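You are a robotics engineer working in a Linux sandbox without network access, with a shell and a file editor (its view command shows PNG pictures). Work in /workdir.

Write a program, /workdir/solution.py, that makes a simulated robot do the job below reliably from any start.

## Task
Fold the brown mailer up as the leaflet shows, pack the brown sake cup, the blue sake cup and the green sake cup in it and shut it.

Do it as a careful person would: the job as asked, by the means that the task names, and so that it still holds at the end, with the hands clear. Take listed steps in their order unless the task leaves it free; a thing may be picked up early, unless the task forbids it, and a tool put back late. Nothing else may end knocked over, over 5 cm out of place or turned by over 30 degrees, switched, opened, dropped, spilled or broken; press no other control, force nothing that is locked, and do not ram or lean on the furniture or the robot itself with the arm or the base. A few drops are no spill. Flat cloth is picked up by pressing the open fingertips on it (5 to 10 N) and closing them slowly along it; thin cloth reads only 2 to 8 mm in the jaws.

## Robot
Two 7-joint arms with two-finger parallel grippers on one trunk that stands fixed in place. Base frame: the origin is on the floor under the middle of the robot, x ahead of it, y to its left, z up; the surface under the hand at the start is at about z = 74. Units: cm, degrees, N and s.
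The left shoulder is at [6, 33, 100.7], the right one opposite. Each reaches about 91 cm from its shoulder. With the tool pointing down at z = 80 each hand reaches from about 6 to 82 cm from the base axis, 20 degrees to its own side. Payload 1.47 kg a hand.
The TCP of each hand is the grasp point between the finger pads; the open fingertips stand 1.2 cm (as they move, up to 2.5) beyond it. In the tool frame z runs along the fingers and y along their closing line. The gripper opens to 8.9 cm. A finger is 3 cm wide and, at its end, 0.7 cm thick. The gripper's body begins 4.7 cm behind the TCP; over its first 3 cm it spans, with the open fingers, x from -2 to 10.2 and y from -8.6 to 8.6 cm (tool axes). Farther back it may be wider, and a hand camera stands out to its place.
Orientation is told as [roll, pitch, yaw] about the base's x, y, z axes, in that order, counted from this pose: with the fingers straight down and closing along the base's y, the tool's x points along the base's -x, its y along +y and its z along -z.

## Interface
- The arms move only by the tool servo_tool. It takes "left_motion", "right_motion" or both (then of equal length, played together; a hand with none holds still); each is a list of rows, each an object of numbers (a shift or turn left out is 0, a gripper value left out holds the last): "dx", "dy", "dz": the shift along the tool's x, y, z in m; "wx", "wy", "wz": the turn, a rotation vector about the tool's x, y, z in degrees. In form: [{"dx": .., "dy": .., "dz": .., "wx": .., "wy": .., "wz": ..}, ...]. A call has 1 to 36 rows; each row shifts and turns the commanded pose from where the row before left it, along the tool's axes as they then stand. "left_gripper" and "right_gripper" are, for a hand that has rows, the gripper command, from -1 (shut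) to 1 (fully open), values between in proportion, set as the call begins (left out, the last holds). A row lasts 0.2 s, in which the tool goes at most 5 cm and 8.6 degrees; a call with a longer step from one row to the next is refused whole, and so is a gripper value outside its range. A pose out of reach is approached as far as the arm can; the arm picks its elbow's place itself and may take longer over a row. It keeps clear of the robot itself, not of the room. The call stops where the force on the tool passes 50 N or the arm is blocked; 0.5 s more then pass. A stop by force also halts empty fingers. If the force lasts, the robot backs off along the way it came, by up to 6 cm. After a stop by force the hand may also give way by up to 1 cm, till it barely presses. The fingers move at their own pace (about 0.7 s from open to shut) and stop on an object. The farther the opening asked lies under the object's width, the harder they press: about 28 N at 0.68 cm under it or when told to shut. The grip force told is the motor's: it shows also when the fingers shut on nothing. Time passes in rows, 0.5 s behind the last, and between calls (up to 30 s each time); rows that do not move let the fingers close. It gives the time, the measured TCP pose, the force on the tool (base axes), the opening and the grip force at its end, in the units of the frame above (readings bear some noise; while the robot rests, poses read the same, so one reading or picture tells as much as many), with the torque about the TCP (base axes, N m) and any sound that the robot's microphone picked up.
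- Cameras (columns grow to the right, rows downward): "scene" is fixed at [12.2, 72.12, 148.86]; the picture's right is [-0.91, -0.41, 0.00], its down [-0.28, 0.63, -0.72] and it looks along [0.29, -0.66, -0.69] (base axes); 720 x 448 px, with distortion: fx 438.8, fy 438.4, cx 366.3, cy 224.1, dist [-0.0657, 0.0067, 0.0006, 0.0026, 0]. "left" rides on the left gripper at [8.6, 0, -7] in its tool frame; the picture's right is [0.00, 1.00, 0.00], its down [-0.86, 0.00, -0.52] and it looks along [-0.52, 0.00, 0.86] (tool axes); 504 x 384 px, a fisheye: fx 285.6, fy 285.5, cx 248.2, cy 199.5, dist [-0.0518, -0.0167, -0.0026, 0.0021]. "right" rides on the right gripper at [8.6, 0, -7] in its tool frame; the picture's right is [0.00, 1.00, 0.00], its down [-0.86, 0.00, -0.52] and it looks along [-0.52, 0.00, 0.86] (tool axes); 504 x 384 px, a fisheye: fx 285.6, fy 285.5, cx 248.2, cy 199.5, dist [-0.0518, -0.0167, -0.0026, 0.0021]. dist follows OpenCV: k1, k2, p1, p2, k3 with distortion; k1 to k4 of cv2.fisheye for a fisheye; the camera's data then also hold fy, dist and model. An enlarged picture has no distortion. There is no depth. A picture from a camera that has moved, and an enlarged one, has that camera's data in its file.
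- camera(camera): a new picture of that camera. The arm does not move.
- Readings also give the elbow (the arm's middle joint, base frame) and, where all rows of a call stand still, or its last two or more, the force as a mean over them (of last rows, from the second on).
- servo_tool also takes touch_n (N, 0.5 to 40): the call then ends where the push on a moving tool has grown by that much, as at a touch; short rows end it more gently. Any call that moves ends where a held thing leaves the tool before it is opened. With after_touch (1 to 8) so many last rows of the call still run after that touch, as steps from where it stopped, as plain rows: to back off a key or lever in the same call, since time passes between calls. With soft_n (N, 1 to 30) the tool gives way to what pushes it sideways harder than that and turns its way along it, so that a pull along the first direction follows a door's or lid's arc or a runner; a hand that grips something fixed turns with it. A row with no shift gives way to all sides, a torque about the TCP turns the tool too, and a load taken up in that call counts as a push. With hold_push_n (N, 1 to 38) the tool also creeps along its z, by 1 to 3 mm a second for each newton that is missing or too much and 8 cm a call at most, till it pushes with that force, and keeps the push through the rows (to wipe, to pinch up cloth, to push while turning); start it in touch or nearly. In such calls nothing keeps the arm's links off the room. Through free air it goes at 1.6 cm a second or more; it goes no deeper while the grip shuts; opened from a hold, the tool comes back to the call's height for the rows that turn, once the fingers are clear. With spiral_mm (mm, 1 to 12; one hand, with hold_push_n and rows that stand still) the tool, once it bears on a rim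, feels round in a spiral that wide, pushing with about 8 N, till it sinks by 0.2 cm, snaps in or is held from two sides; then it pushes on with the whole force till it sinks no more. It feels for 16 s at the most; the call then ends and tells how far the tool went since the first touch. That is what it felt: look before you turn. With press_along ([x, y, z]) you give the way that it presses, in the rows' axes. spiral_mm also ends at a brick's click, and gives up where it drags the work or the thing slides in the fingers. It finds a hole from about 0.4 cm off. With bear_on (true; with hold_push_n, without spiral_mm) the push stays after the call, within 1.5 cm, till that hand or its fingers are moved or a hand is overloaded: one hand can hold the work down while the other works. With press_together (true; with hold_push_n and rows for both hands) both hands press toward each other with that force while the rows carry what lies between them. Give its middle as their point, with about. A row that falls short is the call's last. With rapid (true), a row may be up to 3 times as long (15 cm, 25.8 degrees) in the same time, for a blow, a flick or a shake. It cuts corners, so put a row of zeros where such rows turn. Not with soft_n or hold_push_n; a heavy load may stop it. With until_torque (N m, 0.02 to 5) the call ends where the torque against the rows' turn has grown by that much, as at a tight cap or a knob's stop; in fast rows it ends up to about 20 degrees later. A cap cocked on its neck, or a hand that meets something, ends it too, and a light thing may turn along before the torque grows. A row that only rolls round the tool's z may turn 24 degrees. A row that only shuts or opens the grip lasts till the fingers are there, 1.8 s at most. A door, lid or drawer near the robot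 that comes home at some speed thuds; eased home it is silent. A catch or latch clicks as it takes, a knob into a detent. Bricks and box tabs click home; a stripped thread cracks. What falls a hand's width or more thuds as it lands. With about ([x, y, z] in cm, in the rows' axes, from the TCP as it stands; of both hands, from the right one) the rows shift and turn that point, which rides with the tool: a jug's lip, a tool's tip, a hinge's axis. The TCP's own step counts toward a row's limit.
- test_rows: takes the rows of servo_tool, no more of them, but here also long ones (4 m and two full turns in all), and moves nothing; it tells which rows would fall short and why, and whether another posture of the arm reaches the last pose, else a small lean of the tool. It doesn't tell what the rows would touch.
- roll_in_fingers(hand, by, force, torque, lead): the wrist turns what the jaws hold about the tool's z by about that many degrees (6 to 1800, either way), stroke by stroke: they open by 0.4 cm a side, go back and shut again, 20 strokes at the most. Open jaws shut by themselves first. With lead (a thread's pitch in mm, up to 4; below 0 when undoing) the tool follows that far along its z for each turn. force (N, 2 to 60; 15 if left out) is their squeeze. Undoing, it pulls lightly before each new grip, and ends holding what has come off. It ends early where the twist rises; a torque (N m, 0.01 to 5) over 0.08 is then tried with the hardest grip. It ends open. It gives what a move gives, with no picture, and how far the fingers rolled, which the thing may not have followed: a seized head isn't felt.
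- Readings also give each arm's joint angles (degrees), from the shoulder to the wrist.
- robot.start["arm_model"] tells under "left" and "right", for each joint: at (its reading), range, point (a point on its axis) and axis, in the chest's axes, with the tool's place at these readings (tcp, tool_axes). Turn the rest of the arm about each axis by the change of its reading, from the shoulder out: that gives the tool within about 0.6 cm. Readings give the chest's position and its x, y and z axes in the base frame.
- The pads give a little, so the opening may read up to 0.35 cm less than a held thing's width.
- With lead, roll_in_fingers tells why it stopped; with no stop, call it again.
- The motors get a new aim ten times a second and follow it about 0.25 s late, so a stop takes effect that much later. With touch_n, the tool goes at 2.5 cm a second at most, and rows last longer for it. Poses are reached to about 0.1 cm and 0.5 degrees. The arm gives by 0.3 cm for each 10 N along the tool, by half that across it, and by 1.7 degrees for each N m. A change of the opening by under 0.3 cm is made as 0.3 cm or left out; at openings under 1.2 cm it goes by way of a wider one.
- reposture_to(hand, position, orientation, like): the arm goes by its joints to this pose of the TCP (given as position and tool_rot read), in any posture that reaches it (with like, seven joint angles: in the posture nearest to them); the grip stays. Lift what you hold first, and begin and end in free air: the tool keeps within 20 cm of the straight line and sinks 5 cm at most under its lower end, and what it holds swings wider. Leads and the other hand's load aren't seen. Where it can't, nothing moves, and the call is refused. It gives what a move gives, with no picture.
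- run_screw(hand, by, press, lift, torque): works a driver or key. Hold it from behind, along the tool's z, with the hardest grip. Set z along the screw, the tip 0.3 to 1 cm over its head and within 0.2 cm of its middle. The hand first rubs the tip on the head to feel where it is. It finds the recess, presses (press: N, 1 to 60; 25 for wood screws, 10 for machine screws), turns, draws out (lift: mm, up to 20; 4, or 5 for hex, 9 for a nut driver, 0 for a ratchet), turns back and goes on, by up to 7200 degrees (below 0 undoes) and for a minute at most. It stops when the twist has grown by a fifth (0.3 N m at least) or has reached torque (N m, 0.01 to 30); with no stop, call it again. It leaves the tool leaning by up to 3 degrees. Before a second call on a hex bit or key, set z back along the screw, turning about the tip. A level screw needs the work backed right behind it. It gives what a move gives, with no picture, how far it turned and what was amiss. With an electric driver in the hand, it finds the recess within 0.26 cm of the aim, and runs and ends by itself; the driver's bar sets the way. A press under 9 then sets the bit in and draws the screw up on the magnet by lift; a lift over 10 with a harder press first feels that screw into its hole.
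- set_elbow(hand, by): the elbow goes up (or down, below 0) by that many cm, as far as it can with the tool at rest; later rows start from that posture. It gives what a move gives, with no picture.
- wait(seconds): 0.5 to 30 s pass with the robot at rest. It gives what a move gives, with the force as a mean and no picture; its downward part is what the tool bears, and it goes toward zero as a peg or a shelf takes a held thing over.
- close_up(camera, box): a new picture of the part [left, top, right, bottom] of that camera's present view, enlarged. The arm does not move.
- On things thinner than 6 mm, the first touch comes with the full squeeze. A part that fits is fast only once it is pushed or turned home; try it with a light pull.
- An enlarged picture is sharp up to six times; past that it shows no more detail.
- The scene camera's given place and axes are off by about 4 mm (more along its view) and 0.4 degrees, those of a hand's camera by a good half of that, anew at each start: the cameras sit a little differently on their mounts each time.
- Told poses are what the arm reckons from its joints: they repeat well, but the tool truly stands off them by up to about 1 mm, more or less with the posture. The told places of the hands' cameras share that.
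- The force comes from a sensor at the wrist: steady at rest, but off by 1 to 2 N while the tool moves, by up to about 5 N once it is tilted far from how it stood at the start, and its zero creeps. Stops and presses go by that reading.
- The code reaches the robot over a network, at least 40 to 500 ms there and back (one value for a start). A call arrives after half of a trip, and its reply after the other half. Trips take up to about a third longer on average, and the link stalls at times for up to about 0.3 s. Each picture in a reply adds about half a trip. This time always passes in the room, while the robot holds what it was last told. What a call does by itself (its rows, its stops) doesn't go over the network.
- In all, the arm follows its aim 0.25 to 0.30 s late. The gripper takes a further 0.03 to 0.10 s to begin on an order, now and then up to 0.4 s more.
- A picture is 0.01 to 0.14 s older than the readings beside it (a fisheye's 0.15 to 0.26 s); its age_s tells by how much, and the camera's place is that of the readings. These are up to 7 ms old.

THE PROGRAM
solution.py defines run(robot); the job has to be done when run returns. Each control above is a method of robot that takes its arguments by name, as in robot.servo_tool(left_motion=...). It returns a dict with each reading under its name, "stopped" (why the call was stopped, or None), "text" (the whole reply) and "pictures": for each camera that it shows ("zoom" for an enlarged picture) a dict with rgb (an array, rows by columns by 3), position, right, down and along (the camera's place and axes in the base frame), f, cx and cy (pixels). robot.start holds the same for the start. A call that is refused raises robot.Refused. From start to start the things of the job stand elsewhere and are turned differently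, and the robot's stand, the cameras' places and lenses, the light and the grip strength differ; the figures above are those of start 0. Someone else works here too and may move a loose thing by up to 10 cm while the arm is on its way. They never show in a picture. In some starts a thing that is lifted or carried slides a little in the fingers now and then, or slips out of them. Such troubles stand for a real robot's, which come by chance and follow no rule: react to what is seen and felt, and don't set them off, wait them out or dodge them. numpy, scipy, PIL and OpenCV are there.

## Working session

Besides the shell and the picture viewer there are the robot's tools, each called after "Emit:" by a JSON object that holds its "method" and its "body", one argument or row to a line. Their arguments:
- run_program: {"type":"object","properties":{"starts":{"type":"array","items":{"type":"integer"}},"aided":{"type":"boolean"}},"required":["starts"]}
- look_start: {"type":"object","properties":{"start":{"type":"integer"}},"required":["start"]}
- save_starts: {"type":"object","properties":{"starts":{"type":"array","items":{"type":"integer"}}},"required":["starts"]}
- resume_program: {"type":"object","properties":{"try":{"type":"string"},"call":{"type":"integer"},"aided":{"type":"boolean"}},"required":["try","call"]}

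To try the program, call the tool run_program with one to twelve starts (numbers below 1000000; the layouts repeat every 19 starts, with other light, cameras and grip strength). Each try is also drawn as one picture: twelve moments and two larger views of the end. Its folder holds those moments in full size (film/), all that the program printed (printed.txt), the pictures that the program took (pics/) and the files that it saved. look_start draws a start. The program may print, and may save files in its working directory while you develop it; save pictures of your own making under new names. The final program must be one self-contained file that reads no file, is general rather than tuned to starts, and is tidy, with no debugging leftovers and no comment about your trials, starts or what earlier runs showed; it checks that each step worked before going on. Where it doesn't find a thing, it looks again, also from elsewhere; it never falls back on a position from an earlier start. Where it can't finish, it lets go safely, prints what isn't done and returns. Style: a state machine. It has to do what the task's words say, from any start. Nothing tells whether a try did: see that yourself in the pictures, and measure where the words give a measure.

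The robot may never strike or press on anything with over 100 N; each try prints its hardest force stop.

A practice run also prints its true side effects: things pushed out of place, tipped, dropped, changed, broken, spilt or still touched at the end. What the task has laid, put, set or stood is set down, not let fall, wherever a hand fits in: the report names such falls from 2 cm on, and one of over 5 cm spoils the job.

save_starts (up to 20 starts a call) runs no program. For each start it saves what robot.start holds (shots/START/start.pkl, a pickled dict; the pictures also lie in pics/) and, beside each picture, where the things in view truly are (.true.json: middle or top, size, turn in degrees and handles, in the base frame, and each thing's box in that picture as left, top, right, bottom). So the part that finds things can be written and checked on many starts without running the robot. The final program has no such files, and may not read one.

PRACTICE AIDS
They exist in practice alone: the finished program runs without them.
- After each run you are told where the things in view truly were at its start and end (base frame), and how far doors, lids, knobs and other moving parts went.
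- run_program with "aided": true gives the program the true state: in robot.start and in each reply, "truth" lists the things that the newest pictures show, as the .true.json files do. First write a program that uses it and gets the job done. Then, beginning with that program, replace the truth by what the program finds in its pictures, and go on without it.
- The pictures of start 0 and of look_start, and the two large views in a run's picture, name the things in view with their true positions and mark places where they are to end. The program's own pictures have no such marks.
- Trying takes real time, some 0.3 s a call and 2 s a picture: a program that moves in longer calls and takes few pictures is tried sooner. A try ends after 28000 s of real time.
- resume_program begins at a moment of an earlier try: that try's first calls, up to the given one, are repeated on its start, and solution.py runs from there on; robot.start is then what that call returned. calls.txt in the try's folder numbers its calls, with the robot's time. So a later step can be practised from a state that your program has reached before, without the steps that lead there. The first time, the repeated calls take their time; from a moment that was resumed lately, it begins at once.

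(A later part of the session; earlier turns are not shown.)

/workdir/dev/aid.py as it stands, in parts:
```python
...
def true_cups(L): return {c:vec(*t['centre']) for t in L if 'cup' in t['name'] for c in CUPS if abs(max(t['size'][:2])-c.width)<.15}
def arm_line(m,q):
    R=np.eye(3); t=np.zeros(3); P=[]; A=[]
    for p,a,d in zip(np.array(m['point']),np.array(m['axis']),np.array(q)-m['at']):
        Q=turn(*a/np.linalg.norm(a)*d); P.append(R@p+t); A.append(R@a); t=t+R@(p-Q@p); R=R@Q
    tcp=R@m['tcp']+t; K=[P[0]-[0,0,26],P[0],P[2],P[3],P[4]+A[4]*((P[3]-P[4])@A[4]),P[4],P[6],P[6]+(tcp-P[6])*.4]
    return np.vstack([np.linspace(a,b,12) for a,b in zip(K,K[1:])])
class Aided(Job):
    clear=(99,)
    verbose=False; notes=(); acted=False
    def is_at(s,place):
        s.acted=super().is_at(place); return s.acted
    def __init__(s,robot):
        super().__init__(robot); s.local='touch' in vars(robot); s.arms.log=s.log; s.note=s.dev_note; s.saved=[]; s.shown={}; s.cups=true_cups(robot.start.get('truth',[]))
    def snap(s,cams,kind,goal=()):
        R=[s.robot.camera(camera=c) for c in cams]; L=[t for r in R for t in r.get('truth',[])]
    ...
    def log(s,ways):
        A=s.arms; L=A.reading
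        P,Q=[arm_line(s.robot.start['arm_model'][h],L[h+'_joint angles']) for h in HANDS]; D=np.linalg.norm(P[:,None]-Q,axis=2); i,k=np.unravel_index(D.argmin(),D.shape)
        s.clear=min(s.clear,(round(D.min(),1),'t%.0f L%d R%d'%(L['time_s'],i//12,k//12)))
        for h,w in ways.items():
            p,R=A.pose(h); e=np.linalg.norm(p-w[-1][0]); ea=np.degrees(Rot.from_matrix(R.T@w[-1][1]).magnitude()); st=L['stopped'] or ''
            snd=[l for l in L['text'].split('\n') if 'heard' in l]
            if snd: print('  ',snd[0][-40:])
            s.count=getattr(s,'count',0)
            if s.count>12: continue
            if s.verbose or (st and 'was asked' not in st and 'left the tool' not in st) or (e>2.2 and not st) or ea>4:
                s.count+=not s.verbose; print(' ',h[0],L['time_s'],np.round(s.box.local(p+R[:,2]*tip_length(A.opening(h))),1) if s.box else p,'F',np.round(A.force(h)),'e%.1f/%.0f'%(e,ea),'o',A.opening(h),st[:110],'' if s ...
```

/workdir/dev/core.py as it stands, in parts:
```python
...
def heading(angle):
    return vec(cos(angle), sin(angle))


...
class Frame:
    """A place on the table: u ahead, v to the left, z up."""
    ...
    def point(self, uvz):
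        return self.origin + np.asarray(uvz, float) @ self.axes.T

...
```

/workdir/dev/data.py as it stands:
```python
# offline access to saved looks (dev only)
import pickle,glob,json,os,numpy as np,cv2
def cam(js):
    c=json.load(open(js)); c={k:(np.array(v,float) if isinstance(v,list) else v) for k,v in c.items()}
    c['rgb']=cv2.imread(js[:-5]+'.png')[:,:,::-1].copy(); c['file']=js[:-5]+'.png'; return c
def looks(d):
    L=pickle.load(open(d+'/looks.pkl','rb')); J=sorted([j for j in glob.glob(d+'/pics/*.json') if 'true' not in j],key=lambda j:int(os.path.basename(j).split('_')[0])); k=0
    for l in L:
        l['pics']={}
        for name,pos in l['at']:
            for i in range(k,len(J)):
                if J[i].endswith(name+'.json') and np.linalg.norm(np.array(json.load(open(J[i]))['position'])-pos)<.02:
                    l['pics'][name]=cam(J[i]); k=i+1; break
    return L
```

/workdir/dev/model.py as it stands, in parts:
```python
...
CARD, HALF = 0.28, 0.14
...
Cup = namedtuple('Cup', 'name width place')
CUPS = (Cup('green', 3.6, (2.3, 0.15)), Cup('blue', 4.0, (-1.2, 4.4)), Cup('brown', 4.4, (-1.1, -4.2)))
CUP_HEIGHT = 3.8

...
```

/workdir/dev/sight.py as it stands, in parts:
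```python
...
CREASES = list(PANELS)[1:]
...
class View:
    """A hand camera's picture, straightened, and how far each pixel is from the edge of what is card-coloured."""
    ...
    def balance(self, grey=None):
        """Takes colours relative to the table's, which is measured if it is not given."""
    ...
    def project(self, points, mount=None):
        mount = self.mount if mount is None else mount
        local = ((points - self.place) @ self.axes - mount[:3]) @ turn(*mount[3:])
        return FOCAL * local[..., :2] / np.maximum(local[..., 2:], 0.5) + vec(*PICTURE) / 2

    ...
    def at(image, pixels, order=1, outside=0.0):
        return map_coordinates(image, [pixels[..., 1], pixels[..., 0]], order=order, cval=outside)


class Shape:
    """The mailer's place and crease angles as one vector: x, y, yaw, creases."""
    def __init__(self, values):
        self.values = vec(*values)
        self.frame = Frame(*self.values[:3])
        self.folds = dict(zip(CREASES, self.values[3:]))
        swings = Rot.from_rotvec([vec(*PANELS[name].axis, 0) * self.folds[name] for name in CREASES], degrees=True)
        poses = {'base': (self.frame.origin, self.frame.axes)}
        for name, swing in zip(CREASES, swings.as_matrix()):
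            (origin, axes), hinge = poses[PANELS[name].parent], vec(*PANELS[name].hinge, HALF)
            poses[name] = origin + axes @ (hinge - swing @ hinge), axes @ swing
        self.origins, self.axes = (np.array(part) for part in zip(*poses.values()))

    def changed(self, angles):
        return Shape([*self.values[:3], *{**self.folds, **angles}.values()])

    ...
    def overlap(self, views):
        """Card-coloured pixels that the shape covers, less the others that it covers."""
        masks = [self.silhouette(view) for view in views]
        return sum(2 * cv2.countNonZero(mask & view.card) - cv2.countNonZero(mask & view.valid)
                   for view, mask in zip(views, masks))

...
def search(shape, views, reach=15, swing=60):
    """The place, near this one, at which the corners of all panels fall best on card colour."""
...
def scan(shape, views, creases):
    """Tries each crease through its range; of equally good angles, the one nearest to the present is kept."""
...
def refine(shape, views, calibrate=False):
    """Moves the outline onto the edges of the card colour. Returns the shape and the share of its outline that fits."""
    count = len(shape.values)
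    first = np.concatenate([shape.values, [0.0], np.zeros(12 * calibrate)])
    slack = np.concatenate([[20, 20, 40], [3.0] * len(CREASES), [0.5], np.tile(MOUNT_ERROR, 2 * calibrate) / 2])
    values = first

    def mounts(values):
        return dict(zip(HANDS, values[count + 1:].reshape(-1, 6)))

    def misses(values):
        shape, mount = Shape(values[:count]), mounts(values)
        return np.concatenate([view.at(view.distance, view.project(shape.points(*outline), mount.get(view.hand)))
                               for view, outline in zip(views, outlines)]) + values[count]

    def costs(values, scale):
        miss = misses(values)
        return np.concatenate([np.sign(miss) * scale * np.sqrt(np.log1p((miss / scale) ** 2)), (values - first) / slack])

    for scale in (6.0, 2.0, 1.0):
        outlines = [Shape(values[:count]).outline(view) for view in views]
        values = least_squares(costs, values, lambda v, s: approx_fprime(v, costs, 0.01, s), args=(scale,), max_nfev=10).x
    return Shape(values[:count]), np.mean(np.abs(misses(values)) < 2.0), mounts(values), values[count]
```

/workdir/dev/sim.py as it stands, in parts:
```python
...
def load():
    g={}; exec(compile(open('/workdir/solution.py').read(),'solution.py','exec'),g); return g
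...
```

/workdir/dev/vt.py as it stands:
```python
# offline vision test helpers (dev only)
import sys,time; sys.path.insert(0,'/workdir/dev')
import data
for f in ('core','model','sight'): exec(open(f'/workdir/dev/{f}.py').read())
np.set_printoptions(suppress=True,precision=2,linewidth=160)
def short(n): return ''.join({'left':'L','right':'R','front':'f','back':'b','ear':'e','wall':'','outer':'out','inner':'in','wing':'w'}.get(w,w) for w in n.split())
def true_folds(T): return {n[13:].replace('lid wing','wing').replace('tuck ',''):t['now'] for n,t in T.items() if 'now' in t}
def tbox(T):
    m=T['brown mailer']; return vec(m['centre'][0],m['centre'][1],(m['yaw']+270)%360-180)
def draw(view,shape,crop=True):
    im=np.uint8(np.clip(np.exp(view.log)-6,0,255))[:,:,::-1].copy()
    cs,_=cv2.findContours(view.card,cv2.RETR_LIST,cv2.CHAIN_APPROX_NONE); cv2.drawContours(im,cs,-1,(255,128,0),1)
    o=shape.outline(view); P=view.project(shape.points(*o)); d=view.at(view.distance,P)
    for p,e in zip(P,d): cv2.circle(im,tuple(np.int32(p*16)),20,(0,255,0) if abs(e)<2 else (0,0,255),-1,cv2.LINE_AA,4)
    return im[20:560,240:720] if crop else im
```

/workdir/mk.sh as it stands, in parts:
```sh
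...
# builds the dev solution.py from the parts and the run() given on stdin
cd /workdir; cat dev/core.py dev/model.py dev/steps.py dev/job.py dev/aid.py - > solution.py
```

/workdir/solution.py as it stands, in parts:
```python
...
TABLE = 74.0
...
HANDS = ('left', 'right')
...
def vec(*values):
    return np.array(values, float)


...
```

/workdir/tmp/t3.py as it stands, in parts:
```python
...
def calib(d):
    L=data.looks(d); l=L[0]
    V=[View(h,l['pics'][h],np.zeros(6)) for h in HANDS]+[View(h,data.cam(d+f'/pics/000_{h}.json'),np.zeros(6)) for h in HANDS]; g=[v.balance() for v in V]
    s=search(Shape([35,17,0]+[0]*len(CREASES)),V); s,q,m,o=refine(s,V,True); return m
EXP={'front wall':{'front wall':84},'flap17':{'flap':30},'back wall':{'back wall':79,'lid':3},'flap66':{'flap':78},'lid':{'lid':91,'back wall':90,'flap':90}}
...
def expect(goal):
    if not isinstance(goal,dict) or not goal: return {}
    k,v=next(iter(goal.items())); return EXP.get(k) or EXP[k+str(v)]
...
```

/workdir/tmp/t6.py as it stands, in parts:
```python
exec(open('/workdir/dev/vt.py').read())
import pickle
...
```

View /workdir/tmp/v1.png

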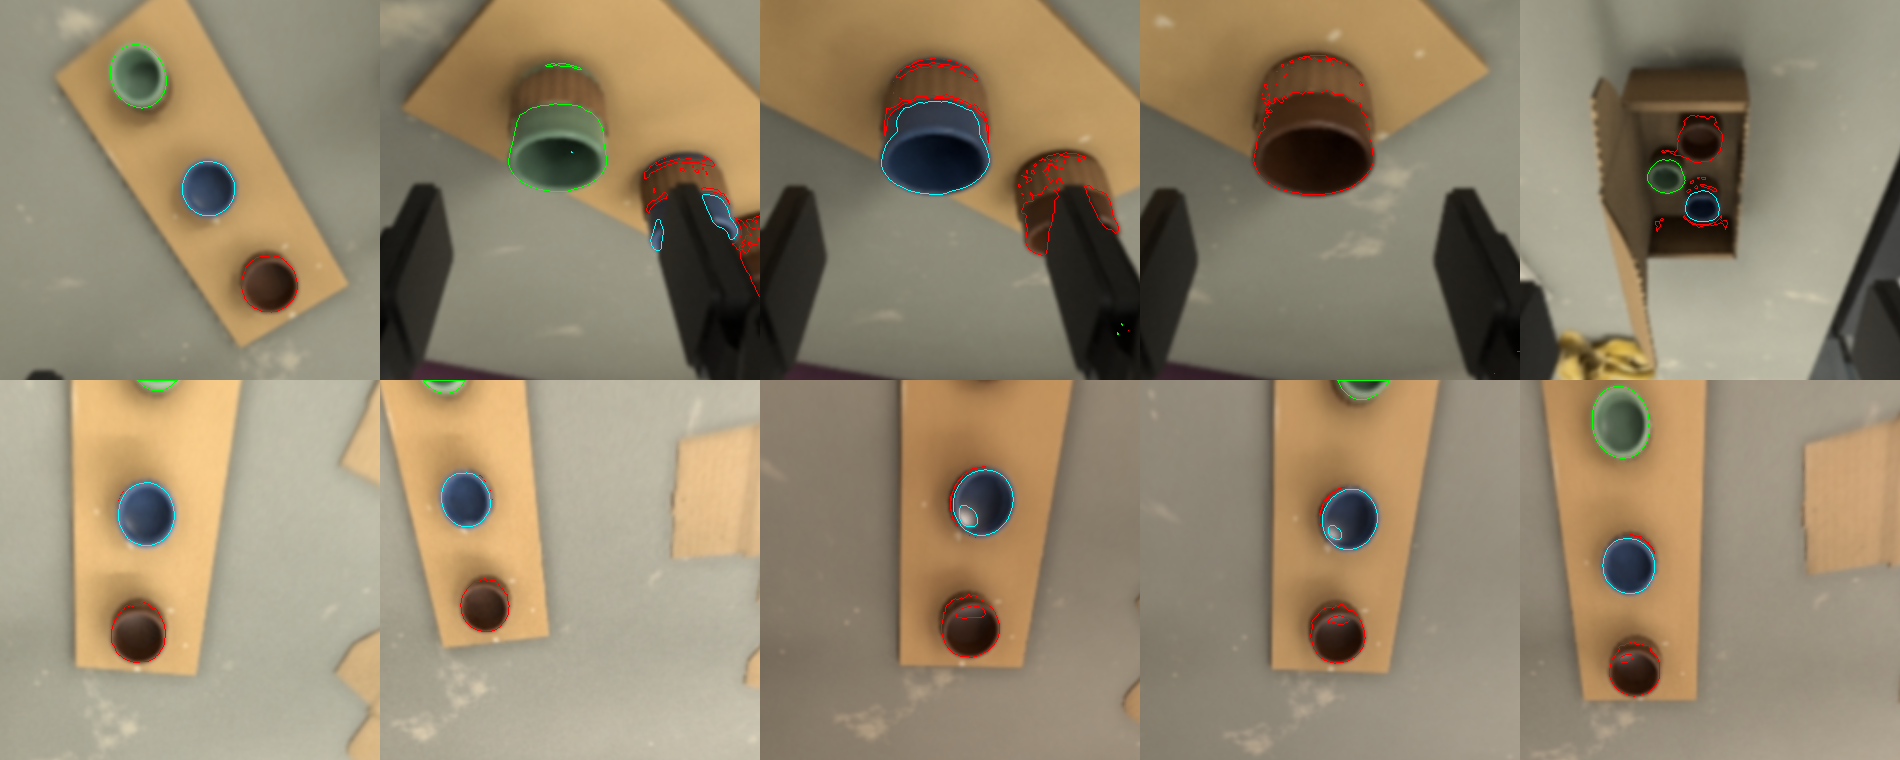

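```bash
cd /workdir && python3 - <<'E'
s=open('dev/sight.py').read()
s=s.replace("""    return Shape(values[:count]), np.mean(np.abs(misses(values)) < 2.0), mounts(values), values[count]
""","""    shape = Shape(values[:count])
    shape.fit = np.mean(np.abs(misses(values)) < 2.0) if all(len(panels) > 20 for panels, _ in outlines) else 0.0
    return shape, mounts(values)


def recognise(before, expected, views):
    \"\"\"The mailer's shape after a step that should have brought some creases to the expected angles.\"\"\"
    shapes = []
    for guess, creases in ((before.changed(expected), expected), (before, expected), (before, CREASES * 2)):
        placed = refine(search(guess, views), views)[0].changed(guess.folds)
        shapes.append(refine(scan(placed, views, creases), views)[0])
        if shapes[-1].fit > 0.8:
            break
    return max(shapes, key=lambda shape: shape.overlap(views))


def glaze(view, cup):
    \"\"\"The pixels that have this cup's colour.\"\"\"
    red, blue = view.tint[..., 0], view.tint[..., 2]
    return view.valid & {'green': (red + blue < -0.14) & (red < 0),
                         'blue': (blue - red > 0.22) & (red < -0.03),
                         'brown': (red + 0.6 * blue > 0.11) & (blue < 0.02)}[cup.name]


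def spot_cup(cup, view, floor, frame, reach):
    \"\"\"The place, within reach of the frame's origin, where a cup's mouth shows its colour best, and that share.\"\"\"
    grid = frame.point(np.moveaxis(np.mgrid[-reach[0]:reach[0]:0.2, -reach[1]:reach[1]:0.2, :1], 0, -1)[:, :, 0])
    colour = view.at(np.float32(glaze(view, cup)), view.project(grid + (0, 0, floor + CUP_HEIGHT)))
    disc = np.float32(np.hypot(*np.mgrid[-12:13, -12:13]) * 0.2 < cup.width / 2)
    shares = cv2.filter2D(colour, -1, disc / disc.sum(), borderType=cv2.BORDER_CONSTANT)
    return vec(*grid.reshape(-1, 3)[shares.argmax(), :2], floor), shares.max()


def fit_cup(cup, views, place):
    \"\"\"Fits the glazed upper half of an upright cup to the views. Returns x, y and the height of its foot,
    which only several views can tell, and the agreement in the worst view.\"\"\"
    colours = [glaze(view, cup) for view in views]
    body = vec(*[(*heading(a) * cup.width / 2, TABLE + z) for a in range(0, 360, 12) for z in (2.1, CUP_HEIGHT)])

    def agreement(place):
        shares = []
        for view, colour in zip(views, colours):
            mask = np.zeros_like(colour)
            pixels = np.int32(np.clip(view.project(body + place), -1e4, 1e4) * 16)
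            cv2.fillConvexPoly(mask, cv2.convexHull(pixels), 1, shift=4)
            shares.append(2 * cv2.countNonZero(mask & colour) / max(cv2.countNonZero(mask), 1) - 1)
        return shares

    steps = np.mgrid[-1:2, -1:2, -1:2].reshape(3, -1).T * (1, 1, len(views) > 1)
    for size in (0.6, 0.4, 0.3, 0.2, 0.15, 0.1, 0.05):
        place = max(place + size * steps, key=lambda place: sum(agreement(place)))
    return place, min(agreement(place))
""").replace("""Returns the shape and the share of its outline that fits.""","""Returns the shape and the cameras' mounting errors.""").replace("""        self.values = vec(*values)
""","""        self.values = vec(*values)
        self.fit = 0.0                 # the share of its outline that was found in the pictures
""")
open('dev/sight.py','w').write(s)
t=open('tmp/t3.py').read().replace("s,q,m,o=refine(s,V,True); return m","return refine(s,V,True)[1]"); t=t[:t.index('def fit')]; open('tmp/t3.py','w').write(t)
E
cat > tmp/t7.py <<'E'
exec(open('tmp/t3.py').read())
m=calib('runs/035_start52')
L=data.looks('runs/037_start52'); s=Shape([35,17,0,84]+[0]*15); P=None; G=None
tc=lambda L:{c:vec(*t['centre']) for t in L if 'cup' in t['name'] for c in CUPS if abs(max(t['size'][:2])-c.width)<.15}
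for i,l in enumerate(L):
    V=[View(h,l['pics'][h],m[h]) for h in HANDS if h in l['pics']]
    G=G or {v.hand:v.balance() for v in V}; [v.balance(G[v.hand]) for v in V]
    if l['kind']=='survey':
        E=expect(l['goal'])
        if i==4 or i==9 or i<2: E={}
        if E:
            f=recognise(s,E,P); print(i,'not done: q%.2f'%f.fit,f.values[:3]-s.values[:3],' '.join('%s=%.0f'%(short(k),f.folds[k]) for k in E),end=' | ')
        s=recognise(s,E,V); P=V
        if E: print('done: q%.2f'%s.fit,' '.join('%s=%.0f'%(short(k),s.folds[k]) for k in E))
        if i>=12: print('   in box',' '.join('%s %.2f/%.2f'%(c.name,*[spot_cup(c,v,CARD,s.frame,(5,9))[1] for v in V]) for c in CUPS))
    else:
        c=Cup(*l['goal']); t=tc(l['truth'])[c]-(0,0,75.9)
        if l['kind']=='cups': O=V; p,q=spot_cup(c,V[0],.9,Frame(42,-24,0),(22,18)); p2,a=fit_cup(c,V,p); print('  ',c.name,p-t,'%.2f'%q,p2-t,'%.2f'%a,end=' ')
        else: p3,a=fit_cup(c,O+V,p2); print(p3-t,'%.2f'%a)
E
time python3 tmp/t7.py
```

```text
2 not done: q0.95 [-0.  0.  0.] flap=1 | done: q0.95 flap=30
3 not done: q0.95 [-0.  0.  0.] b=-2 lid=1 | done: q0.93 b=81 lid=1
5 not done: q0.85 [-0. -0.  0.] Lfe=-2 Lbe=-2 | done: q0.85 Lfe=82 Lbe=83
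6 not done: q0.85 [-0. -0. -0.] Rfe=-1 Rbe=-2 | done: q0.86 Rfe=82 Rbe=95
7 not done: q0.86 [0. 0. 0.] Rout=-4 | done: q0.82 Rout=50
8 not done: q0.81 [-0.02  0.01 -0.03] Rout=39 Rtop=-11 Rin=46 Rfe=90 Rbe=91 f=84 b=72 | done: q0.90 Rout=94 Rtop=94 Rin=85 Rfe=88 Rbe=87 f=89 b=89
10 not done: q0.92 [-0.    0.   -0.01] Lout=-7 | done: q0.95 Lout=44
11 not done: q0.94 [-0.    0.05  0.01] Lout=41 Ltop=-8 Lin=39 Lfe=89 Lbe=90 f=91 b=88 | done: q0.93 Lout=95 Ltop=94 Lin=85 Lfe=84 Lbe=92 f=92 b=88
   in box green 0.00/0.00 blue 0.00/0.00 brown 0.00/0.00
   green [0.3 0.  0. ] 0.99 [ 0.2 -0.1  0. ] 0.80 [ 0.1  -0.1  -0.35] 0.71
   in box green 1.00/1.00 blue 0.00/0.00 brown 0.00/0.01
   blue [0. 0. 0.] 0.89 [ 0.15 -0.15  0.  ] 0.70 [ 0.1  -0.2  -0.45] 0.59
   in box green 1.00/1.00 blue 0.97/0.99 brown 0.08/0.10
   brown [-0.3  0.   0. ] 0.96 [-0.15 -0.2   0.  ] 0.78 [ 0.  -0.2 -0.6] 0.74
   in box green 1.00/1.00 blue 0.96/0.98 brown 1.00/0.99
22 not done: q0.95 [0. 0. 0.] flap=25 | done: q0.88 flap=81
   in box green 1.00/1.00 blue 0.98/0.99 brown 1.00/1.00
23 not done: q0.88 [ 0. -0. -0.] Rw=1 | done: q0.92 Rw=98
   in box green 1.00/0.51 blue 0.98/0.98 brown 1.00/0.98
24 not done: q0.91 [ 0.   -0.    0.02] Lw=1 | done: q0.92 Lw=108
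   in box green 0.04/0.64 blue 0.96/0.99 brown 0.99/0.96
25 not done: q0.93 [-0. -0. -0.] lid=-1 b=90 flap=81 | done: q0.99 lid=84 b=93 flap=88
   in box green 0.00/0.00 blue 0.00/0.00 brown 0.00/0.00
real	0m39.969s
user	0m55.908s
sys	0m0.345s
```

```bash
cd /workdir && python3 - <<'E'
s=open('dev/sight.py').read()
a=s.index("    def agreement(place):"); b=s.index("    steps = np.mgrid[-1:2")
s=s[:a]+'''    def covered(place):
        """In each view, the pixels that the cup would cover and those of them that have its colour."""
        for view, colour in zip(views, colours):
            mask = np.zeros_like(colour)
            pixels = np.int32(np.clip(view.project(body + place), -1e4, 1e4) * 16)
            cv2.fillConvexPoly(mask, cv2.convexHull(pixels), 1, shift=4)
            yield cv2.countNonZero(mask) + 1, cv2.countNonZero(mask & colour)

'''+s[b:]
s=s.replace('''    for size in (0.6, 0.4, 0.3, 0.2, 0.15, 0.1, 0.05):
        place = max(place + size * steps, key=lambda place: sum(agreement(place)))
    return place, min(agreement(place))''','''    areas = vec(*covered(place))[:, 0]
    for size in (0.6, 0.4, 0.3, 0.2, 0.15, 0.1, 0.05):
        place = max(place + size * steps, key=lambda place: np.sum(vec(*covered(place)) @ (-1, 2) / areas))
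    return place, min(coloured / area for area, coloured in covered(place))''')
s=s.replace("for z in (2.1, CUP_HEIGHT)])","for z in (SLEEVE, CUP_HEIGHT)])")
open('dev/sight.py','w').write(s)
E
sed -i 's/^CUP_HEIGHT = 3.8/CUP_HEIGHT, SLEEVE = 3.8, 2.1          # a paper sleeve covers the glaze up to that height/' dev/model.py
cat > tmp/t8.py <<'E'
exec(open('tmp/t3.py').read())
m=calib('runs/035_start52')
L=data.looks('runs/037_start52'); g=View('right',L[0]['pics']['right'],m['right']).balance()
tc=lambda L:{c:vec(*t['centre']) for t in L if 'cup' in t['name'] for c in CUPS if abs(max(t['size'][:2])-c.width)<.15}
for SLEEVE in (1.5,1.8,2.1,2.4):
  print(SLEEVE,end='')
  for i in (13,16,19):
    V=[View('right',L[k]['pics']['right'],m['right']) for k in (i,i+1)]; [v.balance(g) for v in V]
    c=Cup(*L[i]['goal']); t=tc(L[i]['truth'])[c]-(0,0,75.9)
    p,q=spot_cup(c,V[0],.9,Frame(42,-24,0),(22,18)); p2,a=fit_cup(c,V[:1],p); p3,b=fit_cup(c,V,p2); print('  ',c.name,(p2-t)[:2],'%.2f'%a,p3-t,'%.2f'%b,end=' ')
  print()
E
python3 tmp/t8.py
```

```text
1.5   green [ 0.2  -0.05] 0.87 [ 0.1  -0.1  -0.35] 0.76    blue [ 0.15 -0.15] 0.85 [ 0.1 -0.2 -0.4] 0.72    brown [-0.3 -0.2] 0.87 [ 0.1 -0.2 -0.6] 0.80 
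1.8   green [ 0.1 -0.1] 0.89 [ 0.05 -0.1  -0.35] 0.80    blue [ 0.15 -0.15] 0.85 [ 0.1 -0.2 -0.4] 0.75    brown [-0.15 -0.2 ] 0.88 [ 0.05 -0.2  -0.6 ] 0.84 
2.1   green [ 0.15 -0.1 ] 0.90 [ 0.1  -0.1  -0.35] 0.85    blue [ 0.15 -0.15] 0.85 [ 0.1 -0.2 -0.4] 0.80    brown [-0.15 -0.2 ] 0.89 [-0.05 -0.2  -0.5 ] 0.87 
2.4   green [ 0.2 -0.1] 0.92 [ 0.05 -0.1  -0.35] 0.91    blue [ 0.15 -0.15] 0.85 [ 0.1 -0.2 -0.4] 0.85    brown [-0.3 -0.2] 0.90 [-0.05 -0.2  -0.5 ] 0.92 
```

```bash
cd /workdir && sed -i 's|heading(a) \* cup.width / 2, TABLE + z)|heading(a) * (cup.width / 2 - SLEEVE[0]), TABLE + z)|; s|for z in (SLEEVE, CUP_HEIGHT)|for z in (SLEEVE[1], CUP_HEIGHT)|' dev/sight.py && sed -i 's/for SLEEVE in (1.5,1.8,2.1,2.4):/for SLEEVE in [(a,b) for a in (.1,.15,.2) for b in (2.0,2.4)]:/' tmp/t8.py && python3 tmp/t8.py
```

```text
(0.1, 2.0)   green [ 0.1  -0.05] 0.97 [ 0.05 -0.05 -0.1 ] 0.89    blue [ 0.05 -0.1 ] 0.94 [ 0.05 -0.15 -0.3 ] 0.83    brown [-0.2 -0.1] 0.96 [-0.1 -0.1 -0.4] 0.90 
(0.1, 2.4)   green [ 0.1  -0.05] 0.99 [ 0.05 -0.05 -0.25] 0.98    blue [ 0.05 -0.1 ] 0.94 [ 0.   -0.1  -0.25] 0.90    brown [-0.25 -0.1 ] 0.98 [-0.1 -0.1 -0.4] 0.96 
(0.15, 2.0)   green [ 0.05 -0.05] 0.99 [ 0.05 -0.05 -0.05] 0.91    blue [ 0.   -0.05] 0.98 [ 0.   -0.1  -0.15] 0.85    brown [-0.2 -0.1] 0.99 [-0.1  -0.1  -0.35] 0.92 
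(0.15, 2.4)   green [ 0.1 -0.1] 1.00 [ 0.   0.  -0.2] 0.99    blue [ 0.   -0.05] 0.98 [ 0.   -0.1  -0.15] 0.93    brown [-0.25 -0.1 ] 1.00 [-0.1  -0.1  -0.35] 0.98 
(0.2, 2.0)   green [ 0.05 -0.05] 1.00 [ 0.    0.   -0.05] 0.94    blue [ 0.   -0.05] 1.00 [ 0.   -0.05  0.15] 0.86    brown [-0.25 -0.05] 1.00 [-0.05 -0.1  -0.3 ] 0.95 
(0.2, 2.4)   green [ 0.05 -0.1 ] 1.00 [-0.    0.   -0.15] 1.00    blue [ 0.   -0.05] 1.00 [ 0.  -0.1 -0.2] 0.96    brown [-0.25 -0.05] 1.00 [-0.15  0.   -0.25] 0.99 
```

```bash
cd /workdir && sed -i 's|(cup.width / 2 - SLEEVE\[0\])|(cup.width / 2 - SLEEVE)|; s|for z in (SLEEVE\[1\], CUP_HEIGHT)|for z in GLAZE|' dev/sight.py && sed -i 's/^CUP_HEIGHT, SLEEVE = .*/CUP_HEIGHT, GLAZE, SLEEVE = 3.8, (2.2, 3.6), 0.17    # the glaze shows between these heights, above a paper sleeve/' dev/model.py && cat runs/036_start52/printed.txt | cut -c1-420 | head -30; grep -il "short" runs/*/printed.txt runs/*/calls.txt | head; tail -3 runs/037_start52/calls.txt; cat runs/037_start52/printed.txt | cut -c1-200
```

```text
S 10s (30.3 17.7 -11) 
S 32s (34.8 17.5 -3) 
   lift edge -0.10 7.1    lift edge -0.03 6.3   r 73.1 [-7.3  3.   5.2] F [-3.  1.  2.] e4.6/17 o 0.0 
  r 120.0 [-7.3  2.9  5.2] F [-2.  1.  2.] e4.5/0 o 0.0 
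  r 131.6 [ 11.4 -15.6  28.5] F [-0.  0. -0.] e4.5/0 o 0.0 
S 134s (38.4 17.1 -6) 
S 155s (35.5 16.2 0) 
   lift edge 0.04 12.6    lift edge -0.08 8.7 S 212s (35.5 16.2 0) 
S 323s (35.4 16.2 0) flap=31
Trouble with "fold in the left ears": the card is not between the fingers
S 339s (35.3 16.2 0) 
Trouble with "fold in the left ears": the card is not between the fingers
S 355s (35.3 16.1 0) 
Trouble with "fold in the left ears": the card is not between the fingers
S 372s (35.2 16.1 0) 
Not done: fold in the left ears
459 1036.2 s camera
460 1036.3 s camera
461 1036.3 s camera
(np.float64(12.7), 't76 L4 R4') time_s: 75.9
left_position: [36.18, 17.42, 76.01]
left_tool_rot: [0.1, -28.8, 177.2]
left_contact_force: [3.9, 0.3, 22.1]
left_ft_torque: [0.04, -0.41, -0.01]
left_opening: 8.93
left_finger_force: 0.5
left_joint angles: [44.4, 20.3, -22.7, 130.4, 19.1, 60.3, 4.4]
left_elbow: [17.9, 24.2, 126.52]
right_position: [31.17, 20.53, 79.4]
right_tool_rot: [0.2, -16.9, -3.2]
right_contact_force: [-4.4, -2.6, 6.0]
right_ft_tor [[44.4, 20.3, -22.7, 130.4, 19.1, 60.3, 4.4], [24.6, 50.6, 57.4, 99.4, -67.8, 64.2, -67.6]]
S 92s (34.7 17.5 -3)  arms 12.6 t77 L4 R4
S 179s (34.7 17.5 -3)  arms 13.0 t116 L6 R6
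S 236s (34.8 17.5 -3)  arms 14.9 t221 L6 R6
S 348s (34.7 17.5 -2) flap=30 arms 17.4 t283 L6 R6
S 367s (41.9 19.9 0)  
S 425s (41.8 19.9 0) Lbe=79 Lfe=84 
S 484s (41.8 20.0 0) Rbe=79 Rfe=85 
S 538s (41.9 19.9 0) Rtop=6 Rout=51 
   heard: click
S 596s (41.8 20.0 0) Rtop=94 Rout=90 Rin=85 Rbe=89 Rfe=89 
S 616s (46.0 5.9 0)  
S 668s (46.1 5.8 0) Ltop=10 Lbe=85 
   heard: click
S 728s (46.1 5.8 0) Ltop=94 Lout=90 Lin=85 Lbe=89 b=89 arms 15.6 t687 L6 R6
S 746s (41.6 7.0 0) f=90 
S 781s (41.6 7.0 0)  
S 815s (41.6 7.0 0)  
S 848s (41.6 7.0 0)  
S 881s (41.9 7.0 0) flap=78 arms 18.0 t865 L6 R6
S 932s (42.1 7.1 0) Rw=95 
S 980s (41.8 7.1 0) Lw=95 
S 1036s (41.8 7.1 0) lid=91 flap=88 arms 17.4 t1018 L6 R6
```

```bash
cd /workdir && sed -n 1,220p dev/standin.py | cut -c1-260 | grep -n -i -E "cam|cup|board|def |body" | head -70; cat dev/sim.py; python3 - <<'E'
import json,glob,numpy as np
for k in range(19):
    T=json.load(open(f'shots/{k}/pics/000_scene.true.json'))['things']+json.load(open(f'shots/{k}/pics/000_right.true.json'))['things']
    C={round(max(t['size'][:2]),1):t['centre'][:2] for t in T if 'cup' in t['name']}; m=[t for t in T if t['name']=='brown mailer']
    print(k,m and (m[0]['centre'][:2],m[0]['yaw']+90),C.get(3.6),C.get(4.4),end=' | ' if k%2==0 else '\n')
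E
```

```text
6:def f(*a): return ' '.join('%.6g'%(x/100) for x in np.ravel(a))
9:def slab(name,poly,o,rgba='.75 .55 .35 1'):
16:def rect(u0,u1,v0,v1): return [(u0,v0),(u1,v0),(u1,v1),(u0,v1)]
17:def panel(name,o,po,axis,length,poly,kids='',rgba='.75 .55 .35 1'):
19:    return f'<body name="{name}" pos="{f(*(o-po),0)}"><joint name="{name}" axis="{axis}" range="-100 178" stiffness="{k}" frictionloss="{k*8.5/57.3}" damping="{k*.04}" armature="2e-5"/>{slab(name,poly,o,rgba)}{kids}</body>'
20:def blank():
40:def box(n,x,y,z,c='.2 .2 .22 1',cl='hand'):
43:def hull(n,V,c='.2 .2 .22 1'):
45:def tiplen(o): y=o/2-.9; return np.sqrt(5.5**2-y*y)-3.0
46:def hand(h):
48:    s=hull(h+'.body',[(x,y,-4.7) for x in(-2.1,2.85) for y in(-4.9,4.9)]+[(x,y,-13.5) for x in(-3.75,3.75) for y in(-4.9,4.9)],W)
50:    s+=box(h+'.dark',(-5.75,-3.25),(-1.5,1.5),(-11.9,-7.9))+box(h+'.cam',(7.9,10.5),(-1.3,1.3),(-10.2,-7))
53:        s+=f'<body name="{h}{n}" gravcomp="1"><inertial pos="0 0 0" mass=".1" diaginertia="1e-4 1e-4 1e-4"/><joint name="{h}{n}y" type="slide" axis="0 {g} 0" armature=".5"/><joint name="{h}{n}z" type="slide" axis="0 0 1" armature=".5"/>'
56:        s+=box(f'{h}.knuckle{n}',(-1.4,1.4),(g*2.0,g*4.7),(-5.5,-3.3))+'</body>'
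57:    return f'<body name="{h}" gravcomp="1"><freejoint name="{h}"/><inertial pos="0 0 0" mass="3" diaginertia=".03 .03 .03"/>{s}</body>'
58:def xml(ctr,yaw,cups):
64:    C=''.join(f'<body name="{n}" pos="{f(x,y,76.8)}"><freejoint/><geom name="{n}" type="cylinder" size="{f(d/2,1.9)}" mass=".03" rgba="{c}"/></body>' for n,x,y,d,c in cups)
68:<asset>{''.join(B.meshes)}</asset><worldbody><geom name="table" type="box" pos=".7 0 .72" size=".505 .8 .02" rgba=".5 .52 .5 1"/>
69:<geom name="board" type="box" pos=".39 -.21 .7445" size=".13 .055 .0045" rgba=".7 .5 .3 1"/>
70:<body name="base" pos="{f(*ctr,74.14)}" euler="0 0 {yaw}"><freejoint name="base"/>{b}</body>{H}{C}</worldbody><equality>{eq}</equality></mujoco>'''
76:    def __init__(s,ctr=(35,17),yaw=0,preset={},stiff=1.0):
78:        cups=[('brown',47.5,-21,4.4,'.4 .2 .1 1'),('blue',39,-21,4.0,'.1 .2 .7 1'),('green',30.5,-21,3.6,'.3 .6 .3 1')]
79:        s.m=m=mujoco.MjModel.from_xml_string(xml(ctr,yaw,cups)); s.d=d=mujoco.MjData(m)
92:        s.ix={h:(m.body(h).id,m.joint(h).dofadr[0],m.joint(h+'py').qposadr[0],m.joint(h+'py').dofadr[0]) for h in 'lr'}
94:    def tick(s,aim):
114:    def contacts(s):
122:    def servo_tool(s,left_motion=None,right_motion=None,left_gripper=None,right_gripper=None,touch_n=None,hold_push_n=None,press_along=(0,0,1),**kw):
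156:    def hand_force(s,h):
158:    def hand_gap(s):
167:    def make_hulls(s):
178:    def wait(s,seconds):
182:    def camera(s,camera): return s.reply(None)
183:    def reply(s,stopped):
188:        b=d.body('base'); Q=b.xmat.reshape(3,3)
191:        r['truth']+=[dict(name=n+' sake cup',centre=list(d.body(n).xpos*100),size=[w,w,3.8]) for n,w in(('brown',4.4),('blue',4.0),('green',3.6))]
193:    def report(s):
195:    def render(s,az,el,at,dist=70,W=330,H=270,fov=32,qpos=None):
216:    def sheet(s,name,poses,views,cols=None,**kw):
217:        c=s.d.body('base').xpos*100+[0,0,8]
import sys; sys.path[:0]=['/workdir','/workdir/dev']
import standin, numpy as np
def load():
    g={}; exec(compile(open('/workdir/solution.py').read(),'solution.py','exec'),g); return g
def go(views=((-90,5),),cols=None,film=0,sheet={},**kw):
    r=standin.Robot(**kw); r.film=[]
    try: load()['run'](r)
    finally:
        P=r.frames if not film else [r.film[int(i)] for i in np.linspace(0,len(r.film)-1,film)]
        if P and views: r.sheet('/workdir/tmp/s.png',P,views,cols,**sheet)
    return r
0 ([34.2, 15.7], 15.0) [30.6, -19.9] [47.5, -21.8] | 1 ([35.0, 20.1], 12.0) [29.4, -19.4] [46.4, -19.7]
2 ([37.4, 18.8], -1.0) [30.9, -22.8] [47.8, -20.5] | 3 ([36.3, 18.4], -28.0) [27.1, -21.8] [44.1, -20.6]
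4 ([33.2, 16.2], -9.0) [29.5, -21.3] [46.5, -21.8] | 5 ([32.7, 15.8], -19.0) [32.9, -20.2] [49.9, -20.2]
6 ([33.4, 14.9], -3.0) [29.6, -22.6] [46.6, -21.0] | 7 ([35.8, 18.7], -24.0) [27.8, -20.2] [44.8, -20.2]
8 ([39.8, 15.3], 15.0) [28.9, -21.9] [45.9, -20.6] | 9 ([35.7, 16.9], -19.0) [27.1, -19.4] [44.0, -20.8]
10 ([32.0, 15.6], 11.0) [31.1, -20.6] [48.1, -20.5] | 11 ([36.8, 14.9], -9.0) [29.0, -22.1] [45.9, -21.1]
12 ([34.0, 19.1], 7.0) [28.1, -22.4] [44.9, -20.4] | 13 ([33.5, 17.3], -21.0) [30.6, -21.1] [47.5, -21.7]
14 ([30.3, 17.7], -11.0) [29.7, -20.8] [46.7, -20.0] | 15 ([40.1, 16.0], 11.0) [27.1, -19.6] [43.9, -21.7]
16 ([39.1, 15.5], -31.0) [32.3, -20.3] [49.3, -20.5] | 17 ([36.1, 17.2], 14.0) [29.6, -21.6] [46.6, -20.6]
18 ([36.2, 19.7], 20.0) [29.3, -20.2] [46.1, -22.8] | 
```

```bash
cd /workdir && cat > tmp/t9.py <<'E'
exec(open('/workdir/dev/vt.py').read())
import pickle
src=open('dev/aid.py').read(); exec(src[src.index('def arm_line'):src.index('class Aided')])
m=pickle.load(open('shots/14/start.pkl','rb'))['arm_model']
P,Q=[arm_line(m[h],q)+(0,0,100.7) for h,q in zip(HANDS,[[44.4, 20.3, -22.7, 130.4, 19.1, 60.3, 4.4], [24.6, 50.6, 57.4, 99.4, -67.8, 64.2, -67.6]])]
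print(np.c_[P[11::12],Q[11::12]].round(1)); D=np.linalg.norm(P[:,None]-Q,axis=2); i,k=np.unravel_index(D.argmin(),D.shape); print(P[i],Q[k],D.min()); print(np.array(m['left']['range']).tolist())
E
python3 tmp/t9.py; cat dev/ik.py | cut -c1-250
```

```text
[[  6.   33.  100.7   6.  -33.  100.7]
 [ 13.3  25.9 128.2  26.6 -23.6 119.3]
 [ 17.9  24.2 126.5  26.4 -18.8 117.1]
 [ 23.8  21.1 130.4  31.7 -15.2 121.4]
 [ 41.5  17.9 101.3  26.4  13.7 103.8]
 [ 43.4  17.1  89.1  26.9  20.7  93.7]
 [ 40.5  17.3  83.9  28.6  20.7  88. ]]
[ 36.69  18.73 109.22] [ 26.42  13.7  103.82] 12.653130088248771
[[-175.0, 175.0], [-116.0, 118.0], [-175.0, 175.0], [-3.0, 181.0], [-175.0, 175.0], [-95.0, 178.0], [-175.0, 175.0]]
import numpy as np,pickle
from scipy.spatial.transform import Rotation as Rot
M=pickle.load(open('/workdir/shots/0/start.pkl','rb'))['arm_model']
class Arm:
    def __init__(s,h):
        m=M['left' if h=='l' else 'right']; s.at=np.radians(m['at']); s.q=s.at.copy(); s.lo,s.hi=np.radians(m['range']).T
        s.P=np.array(m['point'])+[0,0,100.7]; s.A=np.array(m['axis']); s.A/=np.linalg.norm(s.A,axis=1)[:,None]; s.t=np.array(m['tcp'])+[0,0,100.7]; s.T=np.array(m['tool_axes']).T
    def fk(s,q):
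        R=np.eye(3); t=np.zeros(3); P=[];A=[]
        Qs=Rot.from_rotvec(s.A*(q-s.at)[:,None]).as_matrix()
        for p,a,Q in zip(s.P,s.A,Qs):
            P.append(R@p+t); A.append(R@a); t=t+R@(p-Q@p); R=R@Q
        return R@s.t+t,R@s.T,np.array(P),np.array(A)
    def go(s,p,R):
        for i in range(14):
            x,Q,P,A=s.fk(s.q); e=np.r_[(p-x)/30,Rot.from_matrix(R@Q.T).as_rotvec()]
            J=np.vstack([np.cross(A,x-P).T/30,A.T]); Ji=J.T@np.linalg.inv(J@J.T+1e-4*np.eye(6))
            g=np.clip((s.lo+.35-s.q)/.35,0,2)-np.clip((s.q-s.hi+.35)/.35,0,2); g[2]-=.1*s.q[2]
            dq=Ji@e+(np.eye(7)-Ji@J)@g*(.06 if i<8 else 0); s.q=np.clip(s.q+dq*min(1,.3/(abs(dq).max()+1e-9)),s.lo,s.hi)
        s.elbow=P[3]; return np.linalg.norm(e[:3])*30+np.linalg.norm(e[3:])*15
```

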